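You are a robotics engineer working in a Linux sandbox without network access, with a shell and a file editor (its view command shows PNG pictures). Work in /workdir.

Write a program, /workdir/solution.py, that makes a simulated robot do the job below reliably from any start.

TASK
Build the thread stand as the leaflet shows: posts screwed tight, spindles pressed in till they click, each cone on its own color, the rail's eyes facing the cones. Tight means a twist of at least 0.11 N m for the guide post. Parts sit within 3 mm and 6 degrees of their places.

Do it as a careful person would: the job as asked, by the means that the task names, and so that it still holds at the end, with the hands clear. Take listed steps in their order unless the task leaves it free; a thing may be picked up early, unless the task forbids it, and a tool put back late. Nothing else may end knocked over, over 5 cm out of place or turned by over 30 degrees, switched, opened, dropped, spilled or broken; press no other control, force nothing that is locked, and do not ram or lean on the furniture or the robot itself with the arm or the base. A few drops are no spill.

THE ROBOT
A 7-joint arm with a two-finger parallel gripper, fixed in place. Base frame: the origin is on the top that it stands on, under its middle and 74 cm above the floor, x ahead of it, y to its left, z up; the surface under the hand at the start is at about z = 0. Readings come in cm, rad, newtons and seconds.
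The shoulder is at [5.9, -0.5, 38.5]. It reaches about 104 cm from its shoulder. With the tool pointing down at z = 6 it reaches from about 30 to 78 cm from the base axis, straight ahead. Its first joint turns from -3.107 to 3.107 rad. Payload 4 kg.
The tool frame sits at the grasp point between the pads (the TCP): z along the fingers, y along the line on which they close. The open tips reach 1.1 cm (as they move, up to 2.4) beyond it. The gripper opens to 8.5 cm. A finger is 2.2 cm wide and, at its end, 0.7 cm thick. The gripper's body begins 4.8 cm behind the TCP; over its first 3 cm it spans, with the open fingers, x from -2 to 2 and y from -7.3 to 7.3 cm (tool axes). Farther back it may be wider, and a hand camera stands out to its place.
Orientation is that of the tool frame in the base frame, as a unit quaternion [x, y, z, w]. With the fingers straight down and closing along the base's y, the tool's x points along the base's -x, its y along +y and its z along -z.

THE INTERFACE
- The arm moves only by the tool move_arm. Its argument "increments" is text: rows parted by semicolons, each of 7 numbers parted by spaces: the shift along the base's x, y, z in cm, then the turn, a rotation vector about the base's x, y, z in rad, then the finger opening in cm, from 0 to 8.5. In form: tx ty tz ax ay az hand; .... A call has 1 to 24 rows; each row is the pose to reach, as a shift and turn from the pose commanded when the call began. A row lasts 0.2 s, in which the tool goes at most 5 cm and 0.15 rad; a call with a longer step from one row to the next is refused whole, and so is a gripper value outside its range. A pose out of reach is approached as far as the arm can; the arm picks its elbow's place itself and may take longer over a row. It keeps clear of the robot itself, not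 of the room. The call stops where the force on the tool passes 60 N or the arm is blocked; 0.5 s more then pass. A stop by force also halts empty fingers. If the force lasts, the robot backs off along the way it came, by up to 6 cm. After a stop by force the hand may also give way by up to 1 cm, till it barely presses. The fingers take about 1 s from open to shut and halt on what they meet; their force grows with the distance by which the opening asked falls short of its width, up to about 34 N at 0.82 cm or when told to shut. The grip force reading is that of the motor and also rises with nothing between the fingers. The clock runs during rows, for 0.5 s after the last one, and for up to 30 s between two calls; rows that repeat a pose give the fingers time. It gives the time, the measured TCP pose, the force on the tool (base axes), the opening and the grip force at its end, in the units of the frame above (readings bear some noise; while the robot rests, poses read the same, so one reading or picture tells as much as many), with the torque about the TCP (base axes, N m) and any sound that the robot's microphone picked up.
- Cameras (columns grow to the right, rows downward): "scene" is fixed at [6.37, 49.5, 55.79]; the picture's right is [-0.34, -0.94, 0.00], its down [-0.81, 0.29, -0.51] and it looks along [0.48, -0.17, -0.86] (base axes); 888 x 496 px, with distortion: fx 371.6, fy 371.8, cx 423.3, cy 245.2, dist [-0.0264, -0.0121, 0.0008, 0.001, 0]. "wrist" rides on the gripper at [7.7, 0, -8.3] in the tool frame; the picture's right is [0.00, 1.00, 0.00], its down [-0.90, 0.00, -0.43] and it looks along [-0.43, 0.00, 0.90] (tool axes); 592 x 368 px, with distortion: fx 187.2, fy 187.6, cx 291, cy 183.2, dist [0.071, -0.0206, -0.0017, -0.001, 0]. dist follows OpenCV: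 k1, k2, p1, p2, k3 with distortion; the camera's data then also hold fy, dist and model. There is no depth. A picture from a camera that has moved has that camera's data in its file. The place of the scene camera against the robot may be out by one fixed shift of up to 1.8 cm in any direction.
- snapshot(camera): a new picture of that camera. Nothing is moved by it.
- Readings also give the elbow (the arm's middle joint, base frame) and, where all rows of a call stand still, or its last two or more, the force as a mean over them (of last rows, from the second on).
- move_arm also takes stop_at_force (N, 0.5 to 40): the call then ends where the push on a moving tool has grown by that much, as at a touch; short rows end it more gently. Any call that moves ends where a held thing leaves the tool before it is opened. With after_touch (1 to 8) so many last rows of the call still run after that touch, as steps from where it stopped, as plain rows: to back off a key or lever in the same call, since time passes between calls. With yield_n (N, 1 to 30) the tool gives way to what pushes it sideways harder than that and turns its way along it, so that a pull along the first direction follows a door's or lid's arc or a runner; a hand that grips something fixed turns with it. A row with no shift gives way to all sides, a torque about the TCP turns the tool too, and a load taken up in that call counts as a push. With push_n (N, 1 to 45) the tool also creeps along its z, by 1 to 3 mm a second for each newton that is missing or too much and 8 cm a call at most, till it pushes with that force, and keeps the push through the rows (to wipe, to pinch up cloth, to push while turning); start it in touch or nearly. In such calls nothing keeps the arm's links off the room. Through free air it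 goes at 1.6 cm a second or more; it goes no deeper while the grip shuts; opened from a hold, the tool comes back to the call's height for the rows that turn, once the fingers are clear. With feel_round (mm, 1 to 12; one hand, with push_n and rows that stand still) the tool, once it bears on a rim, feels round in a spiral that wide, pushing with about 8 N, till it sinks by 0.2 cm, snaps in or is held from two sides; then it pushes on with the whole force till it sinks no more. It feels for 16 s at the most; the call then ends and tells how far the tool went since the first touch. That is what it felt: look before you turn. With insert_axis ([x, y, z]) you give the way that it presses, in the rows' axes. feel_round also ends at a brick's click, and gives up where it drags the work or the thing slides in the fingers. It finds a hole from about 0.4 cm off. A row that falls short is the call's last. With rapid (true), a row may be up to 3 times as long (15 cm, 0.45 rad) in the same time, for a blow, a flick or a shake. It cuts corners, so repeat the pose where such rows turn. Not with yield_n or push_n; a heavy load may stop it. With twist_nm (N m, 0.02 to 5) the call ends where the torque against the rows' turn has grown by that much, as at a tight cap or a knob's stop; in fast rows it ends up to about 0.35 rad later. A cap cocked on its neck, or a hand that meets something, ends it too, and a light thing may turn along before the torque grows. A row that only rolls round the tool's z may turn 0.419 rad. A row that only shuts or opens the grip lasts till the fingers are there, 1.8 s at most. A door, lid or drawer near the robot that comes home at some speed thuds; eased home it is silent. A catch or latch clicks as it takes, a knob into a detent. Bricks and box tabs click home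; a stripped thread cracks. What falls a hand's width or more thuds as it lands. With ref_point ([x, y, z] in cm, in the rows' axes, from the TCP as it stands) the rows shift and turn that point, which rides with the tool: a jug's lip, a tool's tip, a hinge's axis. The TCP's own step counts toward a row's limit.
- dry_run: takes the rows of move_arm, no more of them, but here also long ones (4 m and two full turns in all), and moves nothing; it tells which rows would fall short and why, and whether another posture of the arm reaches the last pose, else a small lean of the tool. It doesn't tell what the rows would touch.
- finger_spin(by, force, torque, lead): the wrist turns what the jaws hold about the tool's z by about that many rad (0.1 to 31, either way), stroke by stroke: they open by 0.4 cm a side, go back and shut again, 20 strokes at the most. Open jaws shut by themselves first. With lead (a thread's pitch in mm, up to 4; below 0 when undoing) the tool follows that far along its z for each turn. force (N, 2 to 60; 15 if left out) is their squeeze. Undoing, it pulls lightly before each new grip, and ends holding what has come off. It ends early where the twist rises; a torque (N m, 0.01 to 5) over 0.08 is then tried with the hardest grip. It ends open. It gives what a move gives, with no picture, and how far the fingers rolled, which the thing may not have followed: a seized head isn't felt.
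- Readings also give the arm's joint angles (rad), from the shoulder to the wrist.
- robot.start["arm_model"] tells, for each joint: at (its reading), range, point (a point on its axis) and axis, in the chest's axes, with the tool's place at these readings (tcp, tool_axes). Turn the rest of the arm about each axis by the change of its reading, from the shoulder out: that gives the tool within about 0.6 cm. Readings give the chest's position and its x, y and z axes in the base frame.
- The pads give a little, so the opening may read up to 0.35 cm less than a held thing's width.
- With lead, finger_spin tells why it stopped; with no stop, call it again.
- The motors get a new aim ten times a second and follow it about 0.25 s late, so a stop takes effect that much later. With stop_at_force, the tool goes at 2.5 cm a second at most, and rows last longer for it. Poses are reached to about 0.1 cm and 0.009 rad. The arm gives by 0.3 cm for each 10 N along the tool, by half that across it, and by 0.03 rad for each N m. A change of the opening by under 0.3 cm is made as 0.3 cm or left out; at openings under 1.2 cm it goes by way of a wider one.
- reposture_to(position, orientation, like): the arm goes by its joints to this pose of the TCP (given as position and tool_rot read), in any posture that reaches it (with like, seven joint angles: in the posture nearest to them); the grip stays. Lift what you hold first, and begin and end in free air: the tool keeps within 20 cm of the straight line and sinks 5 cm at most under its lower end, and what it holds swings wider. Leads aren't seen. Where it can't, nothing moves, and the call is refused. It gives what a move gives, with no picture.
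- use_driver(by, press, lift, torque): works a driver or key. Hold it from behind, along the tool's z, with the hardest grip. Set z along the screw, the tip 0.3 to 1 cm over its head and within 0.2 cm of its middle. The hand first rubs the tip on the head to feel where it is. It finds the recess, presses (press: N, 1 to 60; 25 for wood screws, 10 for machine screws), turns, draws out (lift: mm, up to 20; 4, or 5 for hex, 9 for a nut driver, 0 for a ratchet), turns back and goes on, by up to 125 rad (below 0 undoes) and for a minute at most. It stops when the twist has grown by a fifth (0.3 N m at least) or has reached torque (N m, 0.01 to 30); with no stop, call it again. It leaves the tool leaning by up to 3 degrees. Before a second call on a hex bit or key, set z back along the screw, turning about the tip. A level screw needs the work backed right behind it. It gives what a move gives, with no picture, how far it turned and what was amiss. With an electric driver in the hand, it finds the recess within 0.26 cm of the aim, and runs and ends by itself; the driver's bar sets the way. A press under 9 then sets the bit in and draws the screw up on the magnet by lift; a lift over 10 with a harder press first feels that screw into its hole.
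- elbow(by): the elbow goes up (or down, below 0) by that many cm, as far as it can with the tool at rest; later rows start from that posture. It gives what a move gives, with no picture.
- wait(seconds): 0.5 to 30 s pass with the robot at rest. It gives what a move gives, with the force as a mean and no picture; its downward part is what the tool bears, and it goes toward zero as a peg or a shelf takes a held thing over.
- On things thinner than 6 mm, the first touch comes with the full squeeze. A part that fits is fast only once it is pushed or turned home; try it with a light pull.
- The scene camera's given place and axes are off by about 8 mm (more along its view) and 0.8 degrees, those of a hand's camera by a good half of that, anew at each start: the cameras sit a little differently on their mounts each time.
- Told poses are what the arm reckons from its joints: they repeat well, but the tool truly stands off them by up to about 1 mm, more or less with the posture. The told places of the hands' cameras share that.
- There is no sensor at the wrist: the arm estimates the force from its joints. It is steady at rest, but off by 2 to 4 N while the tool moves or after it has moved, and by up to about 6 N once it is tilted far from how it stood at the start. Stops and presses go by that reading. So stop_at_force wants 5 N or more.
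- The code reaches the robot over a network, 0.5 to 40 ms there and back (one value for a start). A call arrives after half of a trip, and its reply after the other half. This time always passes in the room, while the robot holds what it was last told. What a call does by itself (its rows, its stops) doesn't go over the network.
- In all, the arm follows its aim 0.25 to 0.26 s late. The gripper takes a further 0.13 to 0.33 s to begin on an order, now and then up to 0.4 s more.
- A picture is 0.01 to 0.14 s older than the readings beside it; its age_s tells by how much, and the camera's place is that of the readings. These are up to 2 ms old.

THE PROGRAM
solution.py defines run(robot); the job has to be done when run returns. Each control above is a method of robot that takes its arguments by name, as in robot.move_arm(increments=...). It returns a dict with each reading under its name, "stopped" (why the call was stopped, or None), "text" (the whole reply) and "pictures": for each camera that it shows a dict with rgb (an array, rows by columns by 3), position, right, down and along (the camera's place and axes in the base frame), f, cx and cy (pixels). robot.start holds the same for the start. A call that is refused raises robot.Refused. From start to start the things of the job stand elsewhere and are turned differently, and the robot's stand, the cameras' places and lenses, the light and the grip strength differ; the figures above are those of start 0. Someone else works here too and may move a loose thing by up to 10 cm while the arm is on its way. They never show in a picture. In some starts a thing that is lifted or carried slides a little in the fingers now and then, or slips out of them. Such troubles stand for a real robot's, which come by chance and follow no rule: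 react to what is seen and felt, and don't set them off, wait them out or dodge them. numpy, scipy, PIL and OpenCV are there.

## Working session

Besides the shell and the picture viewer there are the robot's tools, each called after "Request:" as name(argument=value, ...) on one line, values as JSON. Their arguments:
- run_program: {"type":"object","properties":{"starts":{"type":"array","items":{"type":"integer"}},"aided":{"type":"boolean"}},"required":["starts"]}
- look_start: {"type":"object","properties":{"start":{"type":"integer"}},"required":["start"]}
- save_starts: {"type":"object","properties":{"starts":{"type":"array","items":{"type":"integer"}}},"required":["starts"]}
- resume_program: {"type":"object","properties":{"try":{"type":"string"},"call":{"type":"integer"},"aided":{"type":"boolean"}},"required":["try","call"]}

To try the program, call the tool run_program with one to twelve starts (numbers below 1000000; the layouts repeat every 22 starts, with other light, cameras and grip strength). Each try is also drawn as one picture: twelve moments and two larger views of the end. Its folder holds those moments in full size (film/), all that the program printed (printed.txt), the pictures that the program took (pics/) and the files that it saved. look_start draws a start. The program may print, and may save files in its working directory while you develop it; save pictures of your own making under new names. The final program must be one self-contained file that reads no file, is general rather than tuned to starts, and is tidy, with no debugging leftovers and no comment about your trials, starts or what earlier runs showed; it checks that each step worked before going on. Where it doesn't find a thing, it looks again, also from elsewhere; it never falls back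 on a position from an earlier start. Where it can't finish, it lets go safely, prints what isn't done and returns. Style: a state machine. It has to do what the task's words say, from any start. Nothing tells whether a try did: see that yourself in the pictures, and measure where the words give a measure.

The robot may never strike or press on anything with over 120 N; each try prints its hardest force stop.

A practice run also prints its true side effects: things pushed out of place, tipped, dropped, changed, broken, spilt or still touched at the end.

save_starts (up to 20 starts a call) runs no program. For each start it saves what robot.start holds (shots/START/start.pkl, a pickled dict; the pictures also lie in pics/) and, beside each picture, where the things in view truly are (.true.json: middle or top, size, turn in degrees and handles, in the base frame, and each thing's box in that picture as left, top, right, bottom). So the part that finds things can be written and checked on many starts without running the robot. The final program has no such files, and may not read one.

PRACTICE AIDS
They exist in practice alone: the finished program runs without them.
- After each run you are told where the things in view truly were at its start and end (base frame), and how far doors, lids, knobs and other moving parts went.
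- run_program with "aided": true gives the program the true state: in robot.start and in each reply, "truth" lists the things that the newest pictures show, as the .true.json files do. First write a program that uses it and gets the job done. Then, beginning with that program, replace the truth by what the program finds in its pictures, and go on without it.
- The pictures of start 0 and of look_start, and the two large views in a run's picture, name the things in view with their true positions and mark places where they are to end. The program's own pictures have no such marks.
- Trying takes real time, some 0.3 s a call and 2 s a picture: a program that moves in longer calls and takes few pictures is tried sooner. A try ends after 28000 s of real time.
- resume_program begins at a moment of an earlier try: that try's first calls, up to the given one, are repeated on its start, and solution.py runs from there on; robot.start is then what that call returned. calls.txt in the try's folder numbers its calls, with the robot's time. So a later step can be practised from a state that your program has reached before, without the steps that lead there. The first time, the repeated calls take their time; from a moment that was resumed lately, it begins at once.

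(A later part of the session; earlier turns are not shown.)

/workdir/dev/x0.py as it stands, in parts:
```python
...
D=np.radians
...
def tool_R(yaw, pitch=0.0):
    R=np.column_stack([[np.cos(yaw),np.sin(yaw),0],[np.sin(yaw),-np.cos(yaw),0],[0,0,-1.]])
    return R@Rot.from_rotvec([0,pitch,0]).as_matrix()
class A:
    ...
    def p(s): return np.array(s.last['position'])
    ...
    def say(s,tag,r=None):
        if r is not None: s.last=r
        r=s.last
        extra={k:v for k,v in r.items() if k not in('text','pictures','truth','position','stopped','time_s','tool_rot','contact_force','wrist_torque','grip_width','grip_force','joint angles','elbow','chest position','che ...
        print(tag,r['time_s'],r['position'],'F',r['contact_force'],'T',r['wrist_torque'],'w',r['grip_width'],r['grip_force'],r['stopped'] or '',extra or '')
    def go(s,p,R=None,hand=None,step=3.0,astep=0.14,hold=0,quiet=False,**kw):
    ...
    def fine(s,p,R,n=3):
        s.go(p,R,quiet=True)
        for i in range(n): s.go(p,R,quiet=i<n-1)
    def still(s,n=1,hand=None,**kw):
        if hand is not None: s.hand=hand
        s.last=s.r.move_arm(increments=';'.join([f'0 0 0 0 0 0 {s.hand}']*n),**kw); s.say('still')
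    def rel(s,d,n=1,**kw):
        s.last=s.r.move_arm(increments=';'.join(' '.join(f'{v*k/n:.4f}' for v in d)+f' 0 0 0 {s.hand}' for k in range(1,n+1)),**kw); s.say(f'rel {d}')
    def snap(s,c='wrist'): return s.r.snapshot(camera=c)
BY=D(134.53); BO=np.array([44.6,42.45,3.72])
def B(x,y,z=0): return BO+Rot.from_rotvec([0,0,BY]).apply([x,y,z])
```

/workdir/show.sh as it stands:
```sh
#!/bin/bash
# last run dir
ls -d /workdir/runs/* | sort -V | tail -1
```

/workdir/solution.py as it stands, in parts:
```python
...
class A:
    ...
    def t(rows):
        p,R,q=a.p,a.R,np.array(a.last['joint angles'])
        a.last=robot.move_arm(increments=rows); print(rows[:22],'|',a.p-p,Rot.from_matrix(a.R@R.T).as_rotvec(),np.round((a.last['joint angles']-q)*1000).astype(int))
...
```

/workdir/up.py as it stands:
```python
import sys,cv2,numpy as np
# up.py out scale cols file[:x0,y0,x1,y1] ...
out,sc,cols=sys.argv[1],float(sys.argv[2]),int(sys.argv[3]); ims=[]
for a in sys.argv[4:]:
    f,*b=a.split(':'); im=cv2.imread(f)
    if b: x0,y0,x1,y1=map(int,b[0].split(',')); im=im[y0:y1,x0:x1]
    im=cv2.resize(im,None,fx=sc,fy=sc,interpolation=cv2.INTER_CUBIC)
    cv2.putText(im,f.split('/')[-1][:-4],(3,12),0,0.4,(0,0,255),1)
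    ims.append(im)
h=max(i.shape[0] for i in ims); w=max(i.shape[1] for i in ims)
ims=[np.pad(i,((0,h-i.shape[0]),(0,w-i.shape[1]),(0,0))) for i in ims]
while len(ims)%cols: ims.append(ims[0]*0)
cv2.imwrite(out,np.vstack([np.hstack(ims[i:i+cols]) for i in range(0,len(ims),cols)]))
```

Request:
resume_program(try="runs/008_start5", call=27, aided=true)

```text
start 5: the program ran to its end; ended at 247 s after 50 calls; force stops 0; side effects: none; picture: runs/009_start5/film.png
truly, at the start (base frame, cm): thread stand base middle [40.4, 43.0, 3.2], turned 135.0 degrees; quilting cone middle [21.9, 84.9, 6.0], turned -129.0 degrees; quilting cone middle [19.2, 48.0, 6.0], turned 109.0 degrees; quilting cone middle [36.1, 72.3, 6.0], turned -151.0 degrees; thread guide rail middle [51.8, 54.2, 2.0], turned 135.0 degrees; round pincushion middle [44.6, 70.8, 3.4], turned 144.0 degrees; cone spindle middle [65.4, 32.6, 5.6], turned -45.0 degrees; cone spindle middle [60.1, 27.3, 5.6], turned -45.0 degrees; cone spindle middle [54.7, 22.0, 5.6], turned -45.0 degrees; guide post middle [67.5, 22.0, 9.3], turned -45.0 degrees; guide post middle [61.0, 15.6, 9.3], turned -45.0 degrees; thread stand leaflet middle [14.4, 28.8, 13.3], turned 129.0 degrees
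truly, at the end (base frame, cm): thread stand base middle [40.4, 43.0, 3.2], turned 135.0 degrees; quilting cone middle [21.9, 84.9, 6.0], turned -129.0 degrees; quilting cone middle [19.2, 48.0, 6.0], turned 109.0 degrees; quilting cone middle [36.1, 72.3, 6.0], turned -151.0 degrees; thread guide rail middle [51.8, 54.3, 2.0], turned 135.0 degrees; round pincushion middle [44.6, 70.9, 3.4], turned 144.0 degrees; cone spindle middle [65.4, 32.6, 5.6], turned -45.0 degrees; cone spindle middle [60.1, 27.3, 5.6], turned -45.0 degrees; cone spindle middle [54.7, 22.1, 5.6], turned -47.0 degrees; guide post middle [67.5, 22.0, 9.3], turned -45.0 degrees; guide post middle [46.7, 30.2, 11.9], turned -149.0 degrees; thread stand project board middle [43.6, 46.2, 1.4], turned 135.0 degrees; thread stand leaflet middle [14.4, 28.8, 13.3], turned 129.0 degrees
t the wrist rose to the torque asked for {'mean force': [0.35, -0.11, 0.14], 'fingers rolled': 0.716, 'strokes': 2}
    [([40.4, 43.0, 3.2], 135.0, 0), ([46.7, 30.3, 11.9], -149.0, 0)]
spin 0.45 227.3 [46.59, 30.31, 16.95] F [-1.1, -2.4, -1.1] T [0.35, -0.34, 0.0] w 2.65 0.1 it turns too hard, or the strokes slip, at about 0.37 N m {'mean force': [-1.03, -2.24, -0.98], 'fingers rolled': 2.793, 'strokes': 5}
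    [([40.4, 43.0, 3.2], 135.0, 0), ([46.7, 30.2, 11.9], -149.0, 0)]
rel [0, 0, 8] 228.7 [46.52, 30.3, 24.94] F [1.0, -3.6, -2.1] T [0.69, -0.27, -0.09] w 3.04 0.0  
0 0 0.2 0 0 0 3 | [0.   0.03 0.22] [0. 0. 0.] [ 0 -2  0 -4  2  7 -2]
0 0 0.2 0 0 0 3 | [ 0.03 -0.02  0.21] [0. 0. 0.] [ 2 -1  1 -3  1  5 -1]
0 0 0.2 0 0 0 3 | [-0.01 -0.01  0.24] [0. 0. 0.] [ 0 -4  0 -2  2  5  0]
0 0 0.2 0 0 0 3 | [-0.02  0.01  0.1 ] [-0.001  0.003  0.   ] [ 0 -2  2 -2  0  3 -2]
0 0 0.2 0 0 0 3 | [ 0.01 -0.01  0.22] [0. 0. 0.] [ 0 -3  0 -3  2  6  0]
0 0 0.2 0 0 0 3 | [0.01 0.   0.23] [ 0.001 -0.003 -0.   ] [ 0 -2  0 -4  0  5 -2]
0 0 0.2 0 0 0 3 | [-0.02 -0.01  0.21] [0. 0. 0.] [ 2 -3  2 -1  2  5  0]
0 0 0.2 0 0 0 3 | [ 0.   -0.01  0.19] [-0.001  0.003  0.   ] [ 0 -2  0 -4  1  5 -2]
0 0 0.2 0 0 0 3 | [0.05 0.   0.24] [ 0.001 -0.003 -0.   ] [ 0 -4  2 -3  2  7  0]
0 0 0.2 0 0 0 3 | [-0.04  0.01  0.15] [-0.001  0.003  0.   ] [ 0  0  0 -4  0  6 -1]
0.05 0 0 0 0 0 3 | [0.02 0.01 0.04] [0. 0. 0.] [ 0 -1  0  0  0  0  0]
0.05 0 0 0 0 0 3 | [0.1  0.04 0.  ] [0. 0. 0.] [-2  3  0 -3  0  1  0]
0.05 0 0 0 0 0 3 | [ 0.05 -0.12 -0.03] [0. 0. 0.] [-2 -2  0  0  0  0  1]
0.05 0 0 0 0 0 3 | [0.08 0.08 0.02] [0. 0. 0.] [ 0  4  0 -4  0  2  2]
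0.05 0 0 0 0 0 3 | [0. 0. 0.] [0. 0. 0.] [0 0 0 0 0 0 0]
0.05 0 0 0 0 0 3 | [ 0.07  0.04 -0.02] [0. 0. 0.] [-1  2  0 -3 -2  2  0]
0 0 0 0.003 0 0 3 | [ 0.    0.   -0.01] [0. 0. 0.] [0 0 0 0 0 0 0]
0 0 0 0.003 0 0 3 | [0.   0.   0.01] [0. 0. 0.] [0 0 0 0 0 0 0]
0 0 0 0.003 0 0 3 | [ 0.02  0.02 -0.02] [ 0.012 -0.007 -0.   ] [ -6  -7  -6  12  -7 -16   7]
0 0 0 0.003 0 0 3 | [-0.02 -0.03  0.02] [0. 0. 0.] [0 0 0 0 2 0 0]
0 0 0 0.003 0 0 3 | [0. 0. 0.] [0. 0. 0.] [0 0 0 0 0 0 0]
0 0 0 0.003 0 0 3 | [0. 0. 0.] [0. 0. 0.] [0 0 0 0 0 0 0]
0 0 2 0 0 0 3 | [ 0.04 -0.02  2.05] [-0.    -0.     0.001] [  4 -25   7 -30  11  53  -9]
0 0 2 0 0 0 3 | [-0.03 -0.02  1.94] [ 0.     0.    -0.001] [  2 -21   6 -33   8  52  -8]
0 0 2 0 0 0 3 | [ 0.   -0.03  2.01] [0. 0. 0.] [  1 -17   3 -37  11  54  -9]
0 0 2 0 0 0 3 | [-0.04 -0.01  2.  ] [0. 0. 0.] [  0 -18   2 -40   9  54  -9]
```

```bash
cd /workdir; R=$(./show.sh); head -26 $R/printed.txt | grep -v '^still\|^w ' | cut -c1-260
cat dev/x0.py > solution.py; cat >> solution.py <<'E'
def run(robot):
    a=A(robot,3)
    def tr(n):
        r=a.snap(); print('   ',[ (t['centre'],t['yaw'],t['tilt']) for t in r.get('truth',[]) if n in t['name'] or 'base' in t['name']])
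    a.rel([0,0,9],4)
    R=tool_R(D(44.5))
    for k,(src,zg) in enumerate([([54.7,22.05],7.1),([60.05,27.3],7.1),([65.4,32.6],8.0)]):
        a.go([*src,26],R,hand=2.5)
        a.fine([*src,zg],R,1); 
        a.still(hand=0); 
        a.rel([0,0,4],4); a.snap(); a.go([*src,26],R,quiet=True)
        h=B(8.22*(k-1)+[0,0.15,0.3][k],0)
        a.go([h[0],h[1],26],R,quiet=True)
        a.fine(h+[0,0,zg-1.4+.4],R,1); a.snap()
        a.rel([0,0,-1.8],9,stop_at_force=8)
        if k==2:
            r=robot.move_arm(increments=';'.join(['0 0 0 0 0 0 0']*2),push_n=20,feel_round=4); a.say('feel',r)
        for f in (10,20,30,40):
            r=robot.move_arm(increments=';'.join(['0 0 0 0 0 0 0']*5),push_n=f); a.say(f'push {f}',r)
            if 'click' in r['text']: print(r['text'][-200:]); break
        tr('spindle')
        a.still(hand=2.5); a.rel([0,0,17],6)
E
```

```text
    [([40.4, 43.0, 3.2], 135.0, 0), ([46.7, 30.2, 11.9], -141.0, 0)]
tw 0.08 152.7 [46.64, 30.22, 16.94] F [-0.5, -1.5, -0.2] T [0.29, 0.03, -0.07] w 1.76 35.7 stopped in row 2: the torque grew by the amount asked; the commanded pose is now the measured one {'stopped in row 2': 'the torque grew by the amount asked; the commande
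-0.497
    [([40.4, 43.0, 3.2], 135.0, 0), ([46.7, 30.2, 11.9], -141.0, 0)]
tw 0.12 157.0 [46.64, 30.22, 16.95] F [-0.4, -1.6, -0.3] T [0.43, -0.34, 0.07] w 1.76 36.1 stopped in row 2: the torque grew by the amount asked; the commanded pose is now the measured one {'stopped in row 2': 'the torque grew by the amount asked; the commande
-0.503
    [([40.4, 43.0, 3.2], 135.0, 0), ([46.7, 30.2, 11.9], -142.0, 0)]
tw 0.2 162.1 [46.65, 30.23, 16.94] F [-0.1, -2.0, -0.2] T [0.25, -0.15, 0.22] w 1.76 35.3 stopped in row 4: the torque grew by the amount asked; the commanded pose is now the measured one {'stopped in row 4': 'the torque grew by the amount asked; the commanded
-0.541
    [([40.4, 43.0, 3.2], 135.0, 0), ([46.7, 30.3, 11.9], -144.0, 0)]
spin 0.2 176.8 [46.66, 30.24, 16.94] F [1.4, -1.3, -0.6] T [0.17, 0.03, -0.06] w 2.65 0.2 the twist at the wrist rose to the torque asked for {'mean force': [1.37, -1.39, -0.59], 'fingers rolled': 0.017, 'strokes': 2}
    [([40.4, 43.0, 3.2], 135.0, 0), ([46.7, 30.3, 11.9], -148.0, 0)]
spin 0.3 192.0 [46.7, 30.23, 16.93] F [0.4, -0.1, 0.1] T [0.2, -0.09, 0.04] w 2.65 0.1 the twist at the wrist rose to the torque asked for {'mean force': [0.35, -0.11, 0.14], 'fingers rolled': 0.716, 'strokes': 2}
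    [([40.4, 43.0, 3.2], 135.0, 0), ([46.7, 30.3, 11.9], -149.0, 0)]
spin 0.45 227.3 [46.59, 30.31, 16.95] F [-1.1, -2.4, -1.1] T [0.35, -0.34, 0.0] w 2.65 0.1 it turns too hard, or the strokes slip, at about 0.37 N m {'mean force': [-1.03, -2.24, -0.98], 'fingers rolled': 2.793, 'strokes': 5}
    [([40.4, 43.0, 3.2], 135.0, 0), ([46.7, 30.2, 11.9], -149.0, 0)]
```

Request:
resume_program(try="runs/008_start5", call=27, aided=true)

```text
start 5: the program ran to its end; ended at 231 s after 59 calls; force stops 0; side effects: none; picture: runs/010_start5/film.png
truly, at the start (base frame, cm): thread stand base middle [40.4, 43.0, 3.2], turned 135.0 degrees; quilting cone middle [21.9, 84.9, 6.0], turned -129.0 degrees; quilting cone middle [19.2, 48.0, 6.0], turned 109.0 degrees; quilting cone middle [36.1, 72.3, 6.0], turned -151.0 degrees; thread guide rail middle [51.8, 54.2, 2.0], turned 135.0 degrees; round pincushion middle [44.6, 70.8, 3.4], turned 144.0 degrees; cone spindle middle [65.4, 32.6, 5.6], turned -45.0 degrees; cone spindle middle [60.1, 27.3, 5.6], turned -45.0 degrees; cone spindle middle [54.7, 22.0, 5.6], turned -45.0 degrees; guide post middle [67.5, 22.0, 9.3], turned -45.0 degrees; guide post middle [61.0, 15.6, 9.3], turned -45.0 degrees; thread stand leaflet middle [14.4, 28.8, 13.3], turned 129.0 degrees
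truly, at the end (base frame, cm): thread stand base middle [40.4, 43.0, 3.2], turned 134.0 degrees; quilting cone middle [21.9, 84.9, 6.0], turned -129.0 degrees; quilting cone middle [19.2, 48.0, 6.0], turned 109.0 degrees; quilting cone middle [36.1, 72.3, 6.0], turned -151.0 degrees; thread guide rail middle [51.8, 54.3, 2.0], turned 135.0 degrees; round pincushion middle [44.6, 70.9, 3.4], turned 144.0 degrees; cone spindle middle [38.7, 48.3, 6.8], turned -46.0 degrees; cone spindle middle [47.7, 46.0, 4.0], turned -43.0 degrees; cone spindle middle [50.2, 36.6, 6.8], turned -47.0 degrees; guide post middle [67.5, 22.0, 9.3], turned -45.0 degrees; guide post middle [46.6, 30.2, 11.9], turned -141.0 degrees; thread stand project board middle [43.6, 46.2, 1.4], turned 135.0 degrees; thread stand leaflet middle [14.4, 28.8, 13.3], turned 129.0 degrees
0.6] T [0.15, -0.35, 0.15] w 2.48 0.1  {'mean force': [-0.79, -1.86, -0.25]}
rel [0, 0, 17] 200.1 [44.43, 42.55, 23.77] F [-1.2, -1.9, -2.4] T [0.37, -0.51, -0.14] w 2.48 0.1  
go err [ 0.03 -0.01 -0.03] [-0.001  0.002  0.003] 202.4 [65.43, 32.59, 25.97] F [-0.3, -2.0, 0.1] T [0.28, -0.07, -0.06] w 2.48 0.1  
go err [-0.02 -0.01  0.06] [ 0.003 -0.003  0.003] 204.9 [65.38, 32.59, 8.06] F [1.1, -1.6, -1.1] T [0.32, 0.04, 0.01] w 2.48 0.1  
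still 206.4 [65.38, 32.59, 8.06] F [1.2, -1.6, -1.1] T [0.31, 0.04, 0.01] w 0.99 35.7  {'mean force': [1.12, -1.54, -1.13]}
rel [0, 0, 4] 207.8 [65.38, 32.58, 12.07] F [1.7, -2.6, -2.1] T [0.38, 0.21, -0.11] w 0.99 35.4  
go err [ 0.025  0.026 -0.02 ] [-0.001  0.002 -0.002] 214.6 [38.65, 48.55, 10.7] F [0.4, -0.5, -0.7] T [0.23, -0.04, 0.17] w 0.99 35.8  
rel [0, 0, -1.8] 216.0 [38.68, 48.61, 10.57] F [0.3, -0.3, 0.8] T [0.22, -0.17, 0.22] w 0.99 36.2 stopped in row 4: the force on the tool changed by as much as was asked; the commanded pose now lies on the row's line, as far along as the tool got {'stopped in row 4': "the force on the tool changed by as much as was asked; the commanded pose now lies on the row's line, as far along as the tool got"}
feel 222.0 [38.77, 48.23, 9.25] F [-0.7, -1.3, -0.8] T [0.17, -0.42, 0.15] w 0.99 36.1 stopped in row 2: it sank and bears again, or is held from two sides; the commanded pose is now the measured one {'mean force': [0.29, -0.96, 7.4], 'the tool went since the first touch': [0.09, -0.38, -1.32], 'heard': 'snap', 'stopped in row 2': 'it sank and bears again, or is held from two sides; the commanded pose is now the measured one'}
push 10 223.5 [38.78, 48.24, 9.25] F [-3.8, -5.3, 9.3] T [0.03, -0.33, 0.14] w 0.99 35.9  {'mean force': [-3.89, -5.48, 9.55]}
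push 20 225.0 [38.78, 48.25, 9.25] F [-6.4, -9.4, 21.3] T [-0.12, -0.22, 0.16] w 0.99 36.0  {'mean force': [-5.71, -8.56, 18.92]}
push 30 226.5 [38.84, 48.34, 8.94] F [-5.4, -10.9, 26.4] T [0.09, -0.19, 0.15] w 0.99 35.8  {'mean force': [-6.05, -10.65, 25.81]}
push 40 228.0 [39.0, 48.46, 8.4] F [-7.1, -12.6, 39.3] T [-0.11, -0.15, 0.28] w 0.99 35.7  {'mean force': [-6.58, -11.84, 34.5]}
    [([40.4, 43.0, 3.2], 134.0, 0), ([38.8, 48.3, 6.8], -46.0, 0), ([47.7, 46.0, 4.0], -43.0, 126), ([50.2, 36.6, 6.8], -47.0, 0)]
still 229.8 [38.99, 48.45, 8.4] F [-0.3, -1.8, 0.5] T [0.2, -0.26, 0.33] w 2.44 0.0  {'mean force': [-0.37, -1.91, 0.6]}
rel [0, 0, 17] 231.5 [38.81, 48.25, 22.95] F [1.2, -2.2, -3.5] T [0.34, 0.23, -0.03] w 2.44 0.1
```

```bash
cd /workdir; R=$(./show.sh); sed -n 2,28p $R/printed.txt | sed 's/T \[[^]]*\]//; s/stopped in row.*}//' | cut -c1-200;  F=($(ls $R/pics/*wrist.png | tail -n 9)); python3 up.py v/a.png 1.6 9 $(for f in ${F[@]}; do echo $f:235,120,345,340; done)
```

```text
go err [ 0.   -0.06 -0.04] [ 0.002  0.001 -0.002] 153.4 [54.7, 21.99, 25.96] F [-0.4, -0.3, -0.9]  w 2.56 0.0  
go err [ 0.03 -0.05  0.  ] [ 0.002 -0.006  0.005] 156.0 [54.73, 22.0, 7.1] F [-0.8, 0.1, -1.8]  w 2.56 0.1  
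still 157.3 [54.77, 22.01, 7.23] F [-0.9, -0.5, 0.3]  w 0.99 35.8  {'mean force': [-0.91, -0.17, -0.64]}
rel [0, 0, 4] 158.7 [54.71, 21.96, 11.12] F [-2.0, -0.1, -0.8]  w 0.99 35.7  
go err [-0.035 -0.1   -0.05 ] [0.008 0.001 0.005] 164.3 [50.33, 36.49, 9.77] F [-0.5, -0.9, 1.2]  w 0.99 36.1  
rel [0, 0, -1.8] 166.8 [50.32, 36.53, 8.55] F [1.1, -0.9, 3.0]  w 0.99 35.6 
push 10 168.3 [50.33, 36.54, 8.54] F [-0.7, -2.6, 9.8]  w 0.99 35.4  {'mean force': [-0.57, -2.43, 8.97]}
push 20 169.8 [50.35, 36.55, 8.53] F [-3.8, -5.3, 20.1]  w 0.99 35.6  {'mean force': [-3.41, -4.9, 18.47]}
push 30 171.3 [50.3, 36.58, 8.41] F [-8.0, -7.3, 30.2]  w 0.99 36.2  {'mean force': [-7.13, -7.09, 28.03], 'heard': 'snap'}
push 40 172.8 [50.3, 36.59, 8.41] F [-11.3, -10.2, 40.5]  w 0.99 35.7  {'mean force': [-10.84, -9.82, 38.85]}
    [([40.4, 43.0, 3.2], 135.0, 0), ([65.4, 32.6, 5.6], -45.0, 0), ([60.1, 27.3, 5.6], -45.0, 0), ([50.3, 36.6, 6.8], -47.0, 1)]
still 174.9 [50.26, 36.53, 8.4] F [1.4, -0.3, 1.3]  w 2.44 0.1  {'mean force': [1.24, -0.51, 1.53]}
rel [0, 0, 17] 176.7 [50.35, 36.57, 23.28] F [0.5, -1.1, -2.8]  w 2.44 0.1  
go err [ 0.   -0.03 -0.06] [-0.004  0.005  0.003] 178.2 [60.05, 27.27, 25.94] F [-0.1, 0.0, -0.7]  w 2.44 0.0  
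go err [-0.02  0.   -0.01] [0.006 0.002 0.003] 180.8 [60.03, 27.3, 7.09] F [0.9, -1.2, -1.2]  w 2.44 0.0  
still 182.1 [60.1, 27.32, 7.21] F [1.5, -1.5, 0.9]  w 0.99 35.1  {'mean force': [1.23, -1.34, 0.1]}
rel [0, 0, 4] 183.4 [60.03, 27.27, 11.07] F [-1.1, -0.6, 0.0]  w 0.99 35.9  
go err [-0.065 -0.047  0.01 ] [ 0.    -0.006  0.001] 189.6 [44.43, 42.51, 9.83] F [0.0, -1.9, -0.8]  w 0.99 35.5  
rel [0, 0, -1.8] 190.9 [44.46, 42.55, 9.68] F [0.3, -1.1, 0.6]  w 0.99 35.4 
push 10 192.4 [44.48, 42.57, 9.68] F [-2.4, -4.3, 11.0]  w 0.99 36.0  {'mean force': [-2.08, -3.81, 9.5]}
push 20 193.9 [44.64, 42.74, 9.68] F [-3.2, -4.9, 20.1]  w 0.99 36.0  {'mean force': [-3.62, -5.69, 17.85]}
push 30 195.4 [44.88, 42.98, 9.65] F [-3.2, -6.7, 29.7]  w 0.99 36.1  {'mean force': [-4.01, -6.77, 27.61]}
push 40 196.9 [45.23, 43.33, 9.57] F [-1.3, -4.3, 38.4]  w 0.99 35.9  {'mean force': [-2.55, -5.82, 36.3]}
    [([40.4, 43.0, 3.2], 134.0, 0), ([65.4, 32.6, 5.6], -45.0, 0), ([45.4, 43.5, 7.9], -45.0, 18), ([50.2, 36.6, 6.8], -47.0, 0)]
still 198.4 [45.28, 43.32, 9.49] F [-0.6, -1.2, -0.6]  w 2.48 0.1  {'mean force': [-0.79, -1.86, -0.25]}
rel [0, 0, 17] 200.1 [44.43, 42.55, 23.77] F [-1.2, -1.9, -2.4]  w 2.48 0.1  
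go err [ 0.03 -0.01 -0.03] [-0.001  0.002  0.003] 202.4 [65.43, 32.59, 25.97] F [-0.3, -2.0, 0.1]  w 2.48 0.1  
```

View /workdir/v/a.png

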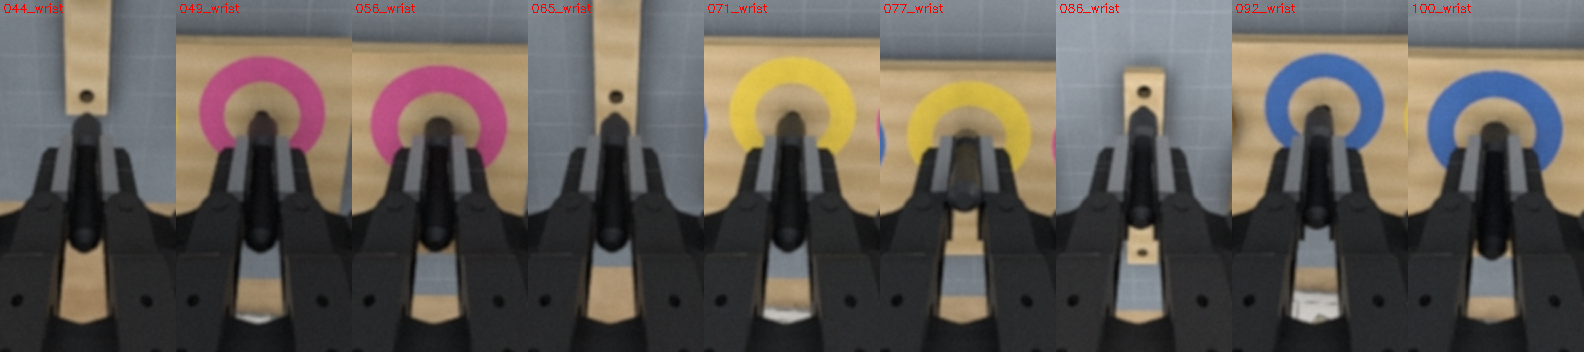

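```bash
cd /workdir; sed -i "s/if k not in('text'/if not k.startswith('stopped') and k not in('mean force','text'/; s/r\['stopped'\] or ''/(r['stopped'] or '')[:60]/; s/,'T',r\['wrist_torque'\]//" dev/x0.py; cat dev/x0.py > solution.py; cat >> solution.py <<'E'
def run(robot):
    a=A(robot,3)
    def tr(n):
        r=a.snap(); print('   ',[ (t['centre'],t['yaw'],t['tilt']) for t in r.get('truth',[]) if n in t['name'] or 'base' in t['name']])
    def push(f,n=5,**k):
        r=robot.move_arm(increments=';'.join([f'0 0 0 0 0 0 {a.hand}']*n),push_n=f,**k); a.say(f'push {f}',r); return r
    a.rel([0,0,9],4)
    R=tool_R(D(44.5))
    a.go([67.55,22.0,26],R,hand=3.5,quiet=True); a.fine([67.55,22.0,14.1],R,1); a.still(hand=0); a.rel([0,0,12],6)
    s=B(10.2,6.95)+[-.08,0,0]
    a.go([s[0],s[1],26],quiet=True); a.fine(s+[0,0,12.8+1.7],R,1); a.snap(); a.rel([0,0,-1.2],6,stop_at_force=8); push(10)
    if a.p[2]>17.5: push(10,2,feel_round=3)
    for i in range(4):
        r=robot.finger_spin(by=31,lead=1.0,torque=0.22); a.say('spin',r)
        if r['stopped']: break
    tr('post'); a.hand=3; a.rel([0,0,9],4)
    for k,src in enumerate([[54.75,22.0],[60.1,27.3],[65.4,32.6]]):
        zg=7.35
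        a.go([*src,26],R,hand=2.5,quiet=True)
        a.go([*src,zg],R,quiet=True); 
        a.still(hand=0); 
        a.rel([0,0,4],4); a.go([*src,26],R,quiet=True)
        h=B(8.22*(k-1),0)+[-.05,0,0]
        a.go([h[0],h[1],26],R,quiet=True)
        a.fine(h+[0,0,zg-1.4+.4],R,1)
        a.rel([0,0,-1.8],9,stop_at_force=8)
        if a.p[2]>9.3: push(12,2,feel_round=4)
        for f in (20,30,40):
            if 'heard' in push(f): break
        a.still(hand=2.5); a.rel([0,0,17],6)
    tr('spindle')
E
```

```text
(no output)
```

Request:
resume_program(try="runs/008_start5", call=27, aided=true)

```text
start 5: the program ran to its end; ended at 373 s after 56 calls; force stops 0; side effects: none; picture: runs/011_start5/film.png
truly, at the start (base frame, cm): thread stand base middle [40.4, 43.0, 3.2], turned 135.0 degrees; quilting cone middle [21.9, 84.9, 6.0], turned -129.0 degrees; quilting cone middle [19.2, 48.0, 6.0], turned 109.0 degrees; quilting cone middle [36.1, 72.3, 6.0], turned -151.0 degrees; thread guide rail middle [51.8, 54.2, 2.0], turned 135.0 degrees; round pincushion middle [44.6, 70.8, 3.4], turned 144.0 degrees; cone spindle middle [65.4, 32.6, 5.6], turned -45.0 degrees; cone spindle middle [60.1, 27.3, 5.6], turned -45.0 degrees; cone spindle middle [54.7, 22.0, 5.6], turned -45.0 degrees; guide post middle [67.5, 22.0, 9.3], turned -45.0 degrees; guide post middle [61.0, 15.6, 9.3], turned -45.0 degrees; thread stand leaflet middle [14.4, 28.8, 13.3], turned 129.0 degrees
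truly, at the end (base frame, cm): thread stand base middle [40.4, 43.0, 3.2], turned 135.0 degrees; quilting cone middle [21.9, 84.9, 6.0], turned -129.0 degrees; quilting cone middle [19.2, 48.0, 6.0], turned 109.0 degrees; quilting cone middle [36.1, 72.3, 6.0], turned -151.0 degrees; thread guide rail middle [51.8, 54.3, 2.0], turned 135.0 degrees; round pincushion middle [44.6, 70.9, 3.4], turned 144.0 degrees; cone spindle middle [38.8, 48.3, 6.8], turned -44.0 degrees; cone spindle middle [44.5, 42.4, 6.8], turned -46.0 degrees; cone spindle middle [50.3, 36.6, 6.8], turned -46.0 degrees; guide post middle [32.4, 44.8, 11.9], turned -44.0 degrees; guide post middle [46.7, 30.3, 11.9], turned -141.0 degrees; thread stand project board middle [43.6, 46.2, 1.4], turned 135.0 degrees; thread stand leaflet middle [14.4, 28.8, 13.3], turned 129.0 degrees
es': 5}
    [([40.4, 43.0, 3.2], 135.0, 0), ([32.4, 44.8, 11.9], -44.0, 0), ([46.7, 30.3, 11.9], -141.0, 0)]
rel [0, 0, 9] 285.9 [32.39, 44.82, 25.95] F [1.5, -1.1, -2.9] w 3.04 0.1  
still 294.0 [54.71, 22.01, 7.36] F [-0.3, -2.5, -0.3] w 0.99 35.5  
rel [0, 0, 4] 295.3 [54.75, 22.0, 11.4] F [-0.3, -0.7, -2.8] w 0.99 35.5  
go err [-0.015 -0.01   0.01 ] [0.    0.    0.001] 302.4 [50.3, 36.58, 10.08] F [-0.6, -1.2, 0.7] w 0.99 35.4  
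rel [0, 0, -1.8] 304.0 [50.26, 36.61, 9.74] F [-0.4, -0.8, 1.7] w 0.99 36.2 stopped in row 5: the force on the tool changed by as much a 
push 12 307.5 [50.25, 36.6, 8.7] F [0.2, -0.4, 0.4] w 0.99 35.7 stopped in row 2: it sank and bears again, or is held from t {'the tool went since the first touch': [-0.02, -0.01, -1.07]}
push 20 309.0 [50.34, 36.67, 8.63] F [-4.9, -4.6, 20.1] w 0.99 36.3  
push 30 310.5 [50.3, 36.61, 8.48] F [-10.2, -8.0, 31.3] w 0.99 35.7  {'heard': 'snap'}
still 312.2 [50.27, 36.59, 8.47] F [0.1, 0.3, 0.8] w 2.56 0.2  
rel [0, 0, 17] 314.7 [50.3, 36.59, 23.69] F [0.9, -0.3, -0.6] w 2.56 0.1  
still 320.2 [60.09, 27.35, 7.31] F [0.5, -1.6, 1.4] w 0.99 36.5  
rel [0, 0, 4] 321.5 [60.12, 27.32, 11.39] F [0.8, -2.6, -3.8] w 0.99 35.6  
go err [ 0.01 -0.01 -0.05] [-0.001 -0.003 -0.002] 327.5 [44.56, 42.44, 10.02] F [-1.4, -1.3, -0.8] w 0.99 35.7  
rel [0, 0, -1.8] 329.8 [44.54, 42.44, 8.58] F [-2.7, -2.9, 5.9] w 0.99 35.3  
push 20 331.3 [44.53, 42.43, 8.49] F [-6.8, -7.8, 19.7] w 0.99 36.0  {'heard': 'snap'}
still 333.2 [44.53, 42.43, 8.48] F [-1.4, -1.3, 0.9] w 2.56 0.0  
rel [0, 0, 17] 334.9 [44.53, 42.43, 24.45] F [0.5, -1.6, -0.7] w 2.56 0.0  
still 340.4 [65.41, 32.67, 7.32] F [0.3, -1.6, -0.8] w 0.99 36.0  
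rel [0, 0, 4] 341.9 [65.38, 32.66, 11.36] F [0.2, 0.2, -1.8] w 0.99 35.7  
go err [ 0.095  0.    -0.01 ] [-0.007 -0.005  0.003] 348.6 [38.88, 48.31, 10.06] F [-1.6, -2.4, 0.3] w 0.99 35.7  
rel [0, 0, -1.8] 350.2 [38.81, 48.33, 9.62] F [-0.4, -1.7, 1.7] w 0.99 35.6 stopped in row 5: the force on the tool changed by as much a 
push 12 367.9 [38.78, 48.24, 8.6] F [3.9, 2.2, 5.9] w 0.99 35.9  {'the tool went since the first touch': [-0.04, -0.09, -0.02]}
push 20 369.4 [38.75, 48.3, 8.48] F [1.7, -1.7, 19.4] w 0.99 35.8  {'heard': 'snap'}
still 371.1 [38.75, 48.3, 8.47] F [0.9, -1.5, -0.4] w 2.56 0.1  
rel [0, 0, 17] 372.8 [38.36, 47.71, 24.04] F [1.7, -0.9, -0.8] w 2.56 0.0  
    [([40.4, 43.0, 3.2], 135.0, 0), ([38.8, 48.3, 6.8], -44.0, 0), ([44.5, 42.4, 6.8], -46.0, 0), ([50.3, 36.6, 6.8], -46.0, 0)]
```

```bash
cd /workdir; tail -2 runs/011_start5/calls.txt; cat dev/x0.py > solution.py; cat >> solution.py <<'E'
def run(robot):
    a=A(robot,3)
    def tr(n):
        r=a.snap(); print('   ',[ (t['centre'],t['yaw'],t['tilt']) for t in r.get('truth',[]) if n in t['name']])
    R=tool_R(D(44.5))
    def az(p): return np.arctan2(p[1],p[0]-6)
    a.go([38,48,34],R,hand=7,quiet=True)
    for k,src,pit,off in [(1,[19.2,48.0],0,0.0),(2,[36.1,72.3],20,0.3),(0,[21.9,84.9],38,0)]:
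        Rg=tool_R(az(src),D(pit)); g=np.array([*src,7.6])
        a.go(g-Rg[:,2]*10+[0,0,10],Rg,hand=7,quiet=True)
        a.go(g-Rg[:,2]*8,Rg,quiet=True); a.snap()
        a.fine(g,Rg,1); print(a.last['joint angles'])
        a.still(hand=0); a.snap(); tr('cone')
        a.go(g+[0,0,3],quiet=True)
        a.go(g-Rg[:,2]*10+[0,0,16],quiet=True); tr('quilting')
        h=B(8.22*(k-1)+off,0)+[-.05,0,0]
        Rp=tool_R(D(44.5) if pit==0 else D(-45.5) if k==0 else D(44.5),D(pit if k else pit))
        if k==0: Rp=tool_R(D(134.5),D(pit))
        if k==2: Rp=tool_R(D(-45.5+180+0),0) if False else tool_R(D(44.5),D(pit))
        a.go([h[0],h[1],32],Rp,quiet=True)
        a.fine([h[0],h[1],18.2],Rp,1); a.snap(); a.snap('scene')
        a.rel([0,0,-8.5],24,stop_at_force=8); tr('quilting')
        a.still(hand=5.6); tr('quilting')
        a.go(a.p-a.R[:,2]*3+[0,0,5],quiet=True); a.go(a.p+[0,0,16],quiet=True)
E
```

```text
82 372.8 s move_arm
83 372.8 s snapshot
```

Request:
resume_program(try="runs/011_start5", call=83, aided=true)

```text
start 5: the program ran to its end; ended at 337 s after 67 calls; force stops 0; side effects: none; picture: runs/012_start5/film.png
truly, at the start (base frame, cm): thread stand base middle [40.4, 43.0, 3.2], turned 135.0 degrees; quilting cone middle [21.9, 84.9, 6.0], turned -129.0 degrees; quilting cone middle [19.2, 48.0, 6.0], turned 109.0 degrees; quilting cone middle [36.1, 72.3, 6.0], turned -151.0 degrees; thread guide rail middle [51.8, 54.2, 2.0], turned 135.0 degrees; round pincushion middle [44.6, 70.8, 3.4], turned 144.0 degrees; cone spindle middle [65.4, 32.6, 5.6], turned -45.0 degrees; cone spindle middle [60.1, 27.3, 5.6], turned -45.0 degrees; cone spindle middle [54.7, 22.0, 5.6], turned -45.0 degrees; guide post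 middle [67.5, 22.0, 9.3], turned -45.0 degrees; guide post middle [61.0, 15.6, 9.3], turned -45.0 degrees; thread stand leaflet middle [14.4, 28.8, 13.3], turned 129.0 degrees
truly, at the end (base frame, cm): thread stand base middle [40.4, 43.0, 3.2], turned 134.0 degrees; quilting cone middle [15.0, 90.6, 2.2], turned -133.0 degrees; quilting cone middle [44.5, 42.4, 8.6], turned 79.0 degrees; quilting cone middle [38.6, 48.5, 8.6], turned -173.0 degrees; thread guide rail middle [51.8, 54.3, 2.0], turned 135.0 degrees; round pincushion middle [44.6, 70.9, 3.4], turned 144.0 degrees; cone spindle middle [50.2, 36.5, 6.8], turned -46.0 degrees; guide post middle [37.6, 41.3, 11.9], turned -32.0 degrees; guide post middle [46.6, 30.2, 11.9], turned -141.0 degrees; thread stand project board middle [43.6, 46.2, 1.4], turned 135.0 degrees
 0.004 -0.    -0.006] 276.3 [44.54, 42.46, 18.21] F [1.1, -1.0, 0.0] w 4.52 34.7  
rel [0, 0, -8.5] 281.9 [44.57, 42.45, 10.26] F [0.8, -1.5, 0.2] w 4.52 35.2 stopped in row 24: the force on the tool changed by as much  
    [([21.9, 84.9, 6.0], -129.0, 0), ([44.6, 42.5, 8.6], 79.0, 0), ([36.1, 72.3, 6.0], -151.0, 0)]
still 283.0 [44.46, 42.39, 10.27] F [1.3, -1.2, -0.2] w 5.64 0.0  
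    [([21.9, 84.9, 6.0], -129.0, 0), ([44.5, 42.4, 8.6], 79.0, 0), ([36.1, 72.3, 6.0], -151.0, 0)]
go err [-0.12  0.02  0.01] [-0.004  0.001 -0.001] 293.1 [35.98, 72.32, 7.61] F [-1.9, -2.7, -1.5] w 7.04 0.0  
[1.121, 1.267, -0.168, 0.798, 0.218, 0.744, -0.105]
still 295.0 [36.15, 72.31, 7.58] F [-1.8, -2.2, -0.5] w 4.52 34.8  
    [([21.9, 84.9, 6.0], -129.0, 0), ([44.5, 42.4, 8.6], 79.0, 0), ([36.1, 72.3, 6.0], -151.0, 0), ([38.7, 48.3, 6.8], -45.0, 0), ([44.5, 42.4, 6.9], -54.0, 0), ([50.3, 36.6, 6.8], -46.0, 0)]
    [([21.9, 84.9, 6.0], -129.0, 0), ([44.5, 42.4, 8.6], 79.0, 0), ([34.7, 69.2, 31.4], -151.0, 0)]
go err [-0.005  0.006  0.   ] [0.002 0.002 0.001] 302.5 [38.57, 48.53, 18.2] F [-0.5, -0.5, -1.0] w 4.52 35.2  
rel [0, 0, -8.5] 308.2 [38.65, 48.46, 10.17] F [-0.2, -1.9, 0.5] w 4.52 34.9 stopped in row 24: the force on the tool changed by as much  
    [([21.9, 84.9, 6.0], -129.0, 0), ([44.5, 42.4, 8.6], 79.0, 0), ([38.6, 48.5, 8.6], -173.0, 0)]
still 309.4 [38.63, 48.48, 10.17] F [-0.3, -1.3, 0.1] w 5.64 0.1  
    [([21.9, 84.9, 6.0], -129.0, 0), ([44.5, 42.4, 8.6], 79.0, 0), ([38.6, 48.5, 8.6], -173.0, 0)]
go err [ 0.04 -0.05  0.  ] [0.003 0.003 0.002] 318.4 [21.94, 84.85, 7.6] F [-1.4, -2.1, -1.9] w 7.04 0.0  
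[1.323, 1.332, -0.175, 0.813, 0.349, 0.349, -0.209]
still 320.4 [21.9, 84.82, 7.57] F [-0.8, -1.3, -1.1] w 4.61 35.1  
    [([21.9, 84.9, 6.0], -130.0, 0), ([44.5, 42.4, 8.6], 79.0, 0), ([38.6, 48.5, 8.6], -173.0, 0), ([50.3, 36.6, 6.8], -46.0, 0)]
    [([14.9, 90.6, 2.2], -133.0, 94), ([44.5, 42.4, 8.6], 79.0, 0), ([38.6, 48.5, 8.6], -173.0, 0)]
go err [-0.015 -0.04   0.05 ] [-0.006 -0.007 -0.004] 329.1 [50.3, 36.55, 18.25] F [0.8, -2.9, -2.4] w 0.0 28.0  
rel [0, 0, -8.5] 333.1 [50.24, 36.67, 12.96] F [-1.8, -1.7, -0.4] w 0.0 25.8 stopped in row 17: the force on the tool changed by as much  
    [([15.0, 90.6, 2.2], -133.0, 94), ([44.5, 42.4, 8.6], 79.0, 0), ([38.6, 48.5, 8.6], -173.0, 0)]
still 334.6 [50.44, 36.59, 12.89] F [2.4, -0.6, -3.4] w 5.56 0.1  
    [([15.0, 90.6, 2.2], -133.0, 94), ([44.5, 42.4, 8.6], 79.0, 0), ([38.6, 48.5, 8.6], -173.0, 0)]
```

```bash
cd /workdir; R=$(./show.sh); head -4 $R/printed.txt | cut -c1-200; awk 'NR>=28 && NR<=50' $R/calls.txt | tr '\n' ';'; echo;  awk 'NR>=28 && NR<=50' runs/011_start5/calls.txt | tr '\n' ';'; ls $R/pics/*wrist.png | tr '\n' ' ' | sed 's/[^ ]*pics.//g'; F=($(ls $R/pics/*wrist.png | tail -n 21)); python3 up.py v/a.png 1 6 $(for i in 0 1 4 5 7 8 11 12 14 15 16 17; do echo ${F[$i]}:160,60,420,340; done)
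```

```text
go err [-0.04 -0.13  0.05] [ 0.006 -0.001 -0.004] 266.9 [19.16, 47.87, 7.65] F [0.4, -1.6, -0.5] w 7.04 0.1  
[1.182, 0.901, -0.19, 1.682, 0.274, 0.579, -0.232]
still 268.7 [19.21, 47.96, 7.65] F [0.1, -2.2, 0.3] w 4.52 34.6  
    [([21.9, 84.9, 6.0], -129.0, 0), ([19.2, 48.0, 6.0], 109.0, 0), ([36.1, 72.3, 6.0], -151.0, 0), ([38.7, 48.3, 6.8], -45.0, 0), ([44.5, 42.4, 6.9], -54.0, 0), ([50.3, 36.6, 6.8], -46.0, 0)]
28 151.8 s move_arm;29 154.1 s move_arm;30 155.4 s move_arm;31 156.1 s move_arm;32 157.6 s move_arm;33 159.3 s move_arm;34 162.6 s move_arm;35 163.7 s move_arm;36 164.4 s move_arm;37 164.4 s snapshot;38 166.2 s move_arm;39 167.7 s move_arm;40 169.7 s finger_spin;41 171.7 s finger_spin;42 171.7 s snapshot;43 173.0 s move_arm;44 177.9 s move_arm;45 179.8 s move_arm;46 181.1 s move_arm;47 182.6 s move_arm;48 184.1 s move_arm;49 185.8 s move_arm;50 187.6 s move_arm;
28 151.8 s move_arm;29 154.1 s move_arm;30 155.4 s move_arm;31 156.1 s move_arm;32 157.6 s move_arm;33 159.3 s move_arm;34 162.6 s move_arm;35 163.7 s move_arm;36 164.4 s move_arm;37 164.4 s snapshot;38 166.2 s move_arm;39 167.7 s move_arm;40 230.0 s finger_spin;41 284.6 s finger_spin;42 284.6 s snapshot;43 285.9 s move_arm;44 290.8 s move_arm;45 292.7 s move_arm;46 294.0 s move_arm;47 295.3 s move_arm;48 296.8 s move_arm;49 299.3 s move_arm;50 301.7 s move_arm;101_wrist.png 106_wrist.png 110_wrist.png 111_wrist.png 114_wrist.png 118_wrist.png 121_wrist.png 123_wrist.png 129_wrist.png 133_wrist.png 134_wrist.png 137_wrist.png 141_wrist.png 144_wrist.png 146_wrist.png 151_wrist.png 156_wrist.png 157_wrist.png 160_wrist.png 164_wrist.png 167_wrist.png 169_wrist.png 
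```

View /workdir/v/a.png

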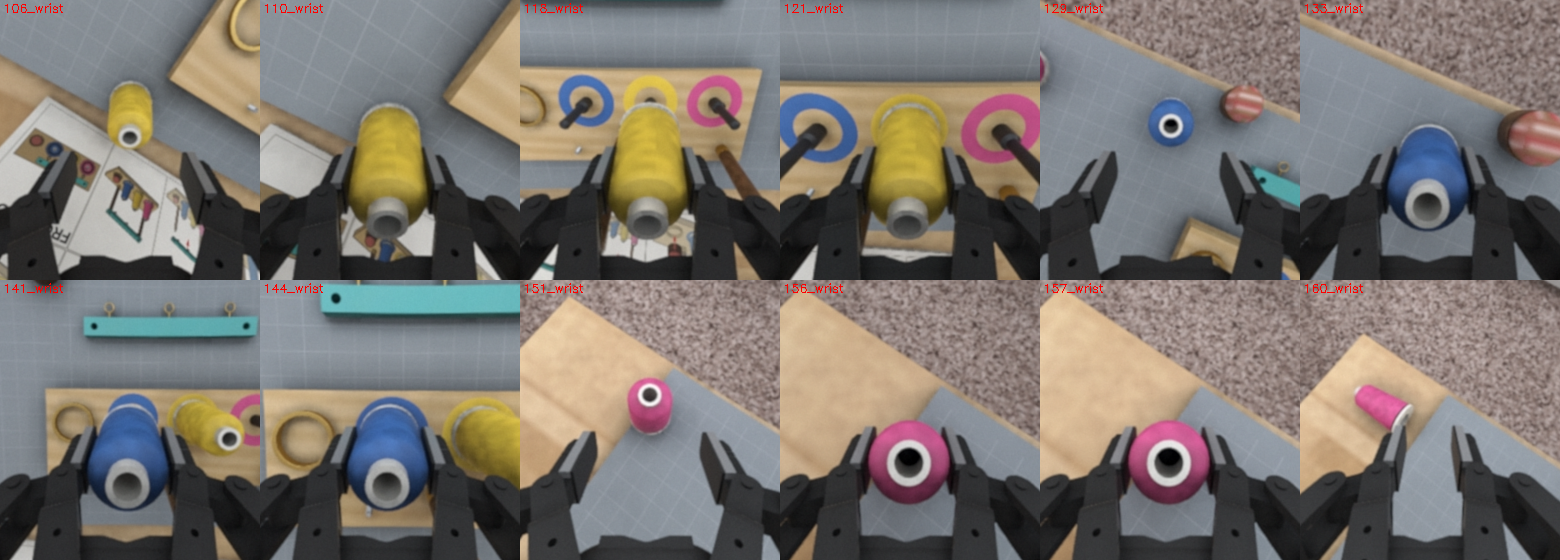

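```bash
cd /workdir; cat dev/x0.py > solution.py; cat >> solution.py <<'E'
def run(robot):
    a=A(robot,3)
    def tr(n):
        r=a.snap(); print('   ',[ (t['centre'],t['yaw'],t['tilt']) for t in r.get('truth',[]) if n in t['name']])
    tr('post')
    def az(p): return np.arctan2(p[1],p[0]-6)
    a.go([38,48,30],tool_R(D(44.5)),hand=6.5,quiet=True)
    src=[44.6,70.85]; Rg=tool_R(az(src),D(20)); g=np.array([*src,1.3+3.2])
    a.go(g-Rg[:,2]*8,Rg,quiet=True); a.snap(); a.fine(g,Rg,1); a.still(hand=0); a.snap()
    a.go(g+[0,0,2],quiet=True); q=np.array([27,60,4.5]); a.go(q+[0,0,2]); a.rel([0,0,-2.5],12,stop_at_force=6); a.still(hand=6.5); a.rel([0,0,6],3)
    R=tool_R(D(44.5)); a.fine(q+[0,0,5],R,1); tr('pinc'); a.fine(q+[0,0,0],R,1); a.still(hand=0); tr('pinc'); a.rel([0,0,6],3)
    h=B(16.2,0.5)+[-.05,0,0]
    a.fine([h[0],h[1],9],R,1); a.snap(); a.rel([0,0,-2.4],16,stop_at_force=8); tr('pinc'); a.still(hand=6); tr('pinc'); a.rel([0,0,20],8)
    # rail
    u=np.array([np.cos(D(134.6)),np.sin(D(134.6)),0]); c=np.array([51.8,54.25,0])+np.array([-u[1],u[0],0])*1.05
    R=tool_R(D(134.6)); g=c+u*3.2+[0,0,1.3+2.55]
    a.go(g+[0,0,22],R,hand=4,quiet=True); a.go(g+[0,0,6],quiet=True); a.snap(); a.fine(g,R,1); a.snap(); a.still(hand=0); tr('rail')
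    a.go(g+[0,0,21]); tr('rail')
    h=B(3.2,6.95)+[-.07,0,0]; R=tool_R(BY)
    a.fine([h[0],h[1],19.9+2.55+.5],R,1); tr('rail')
    a.rel([0,0,-2.4],16,stop_at_force=8); tr('rail')
    for i in range(2): a.rel([0,0,-1.0],10,stop_at_force=10); tr('rail')
    a.still(hand=4); a.rel([0,0,6],3); tr('rail')
E
```

```text
(no output)
```

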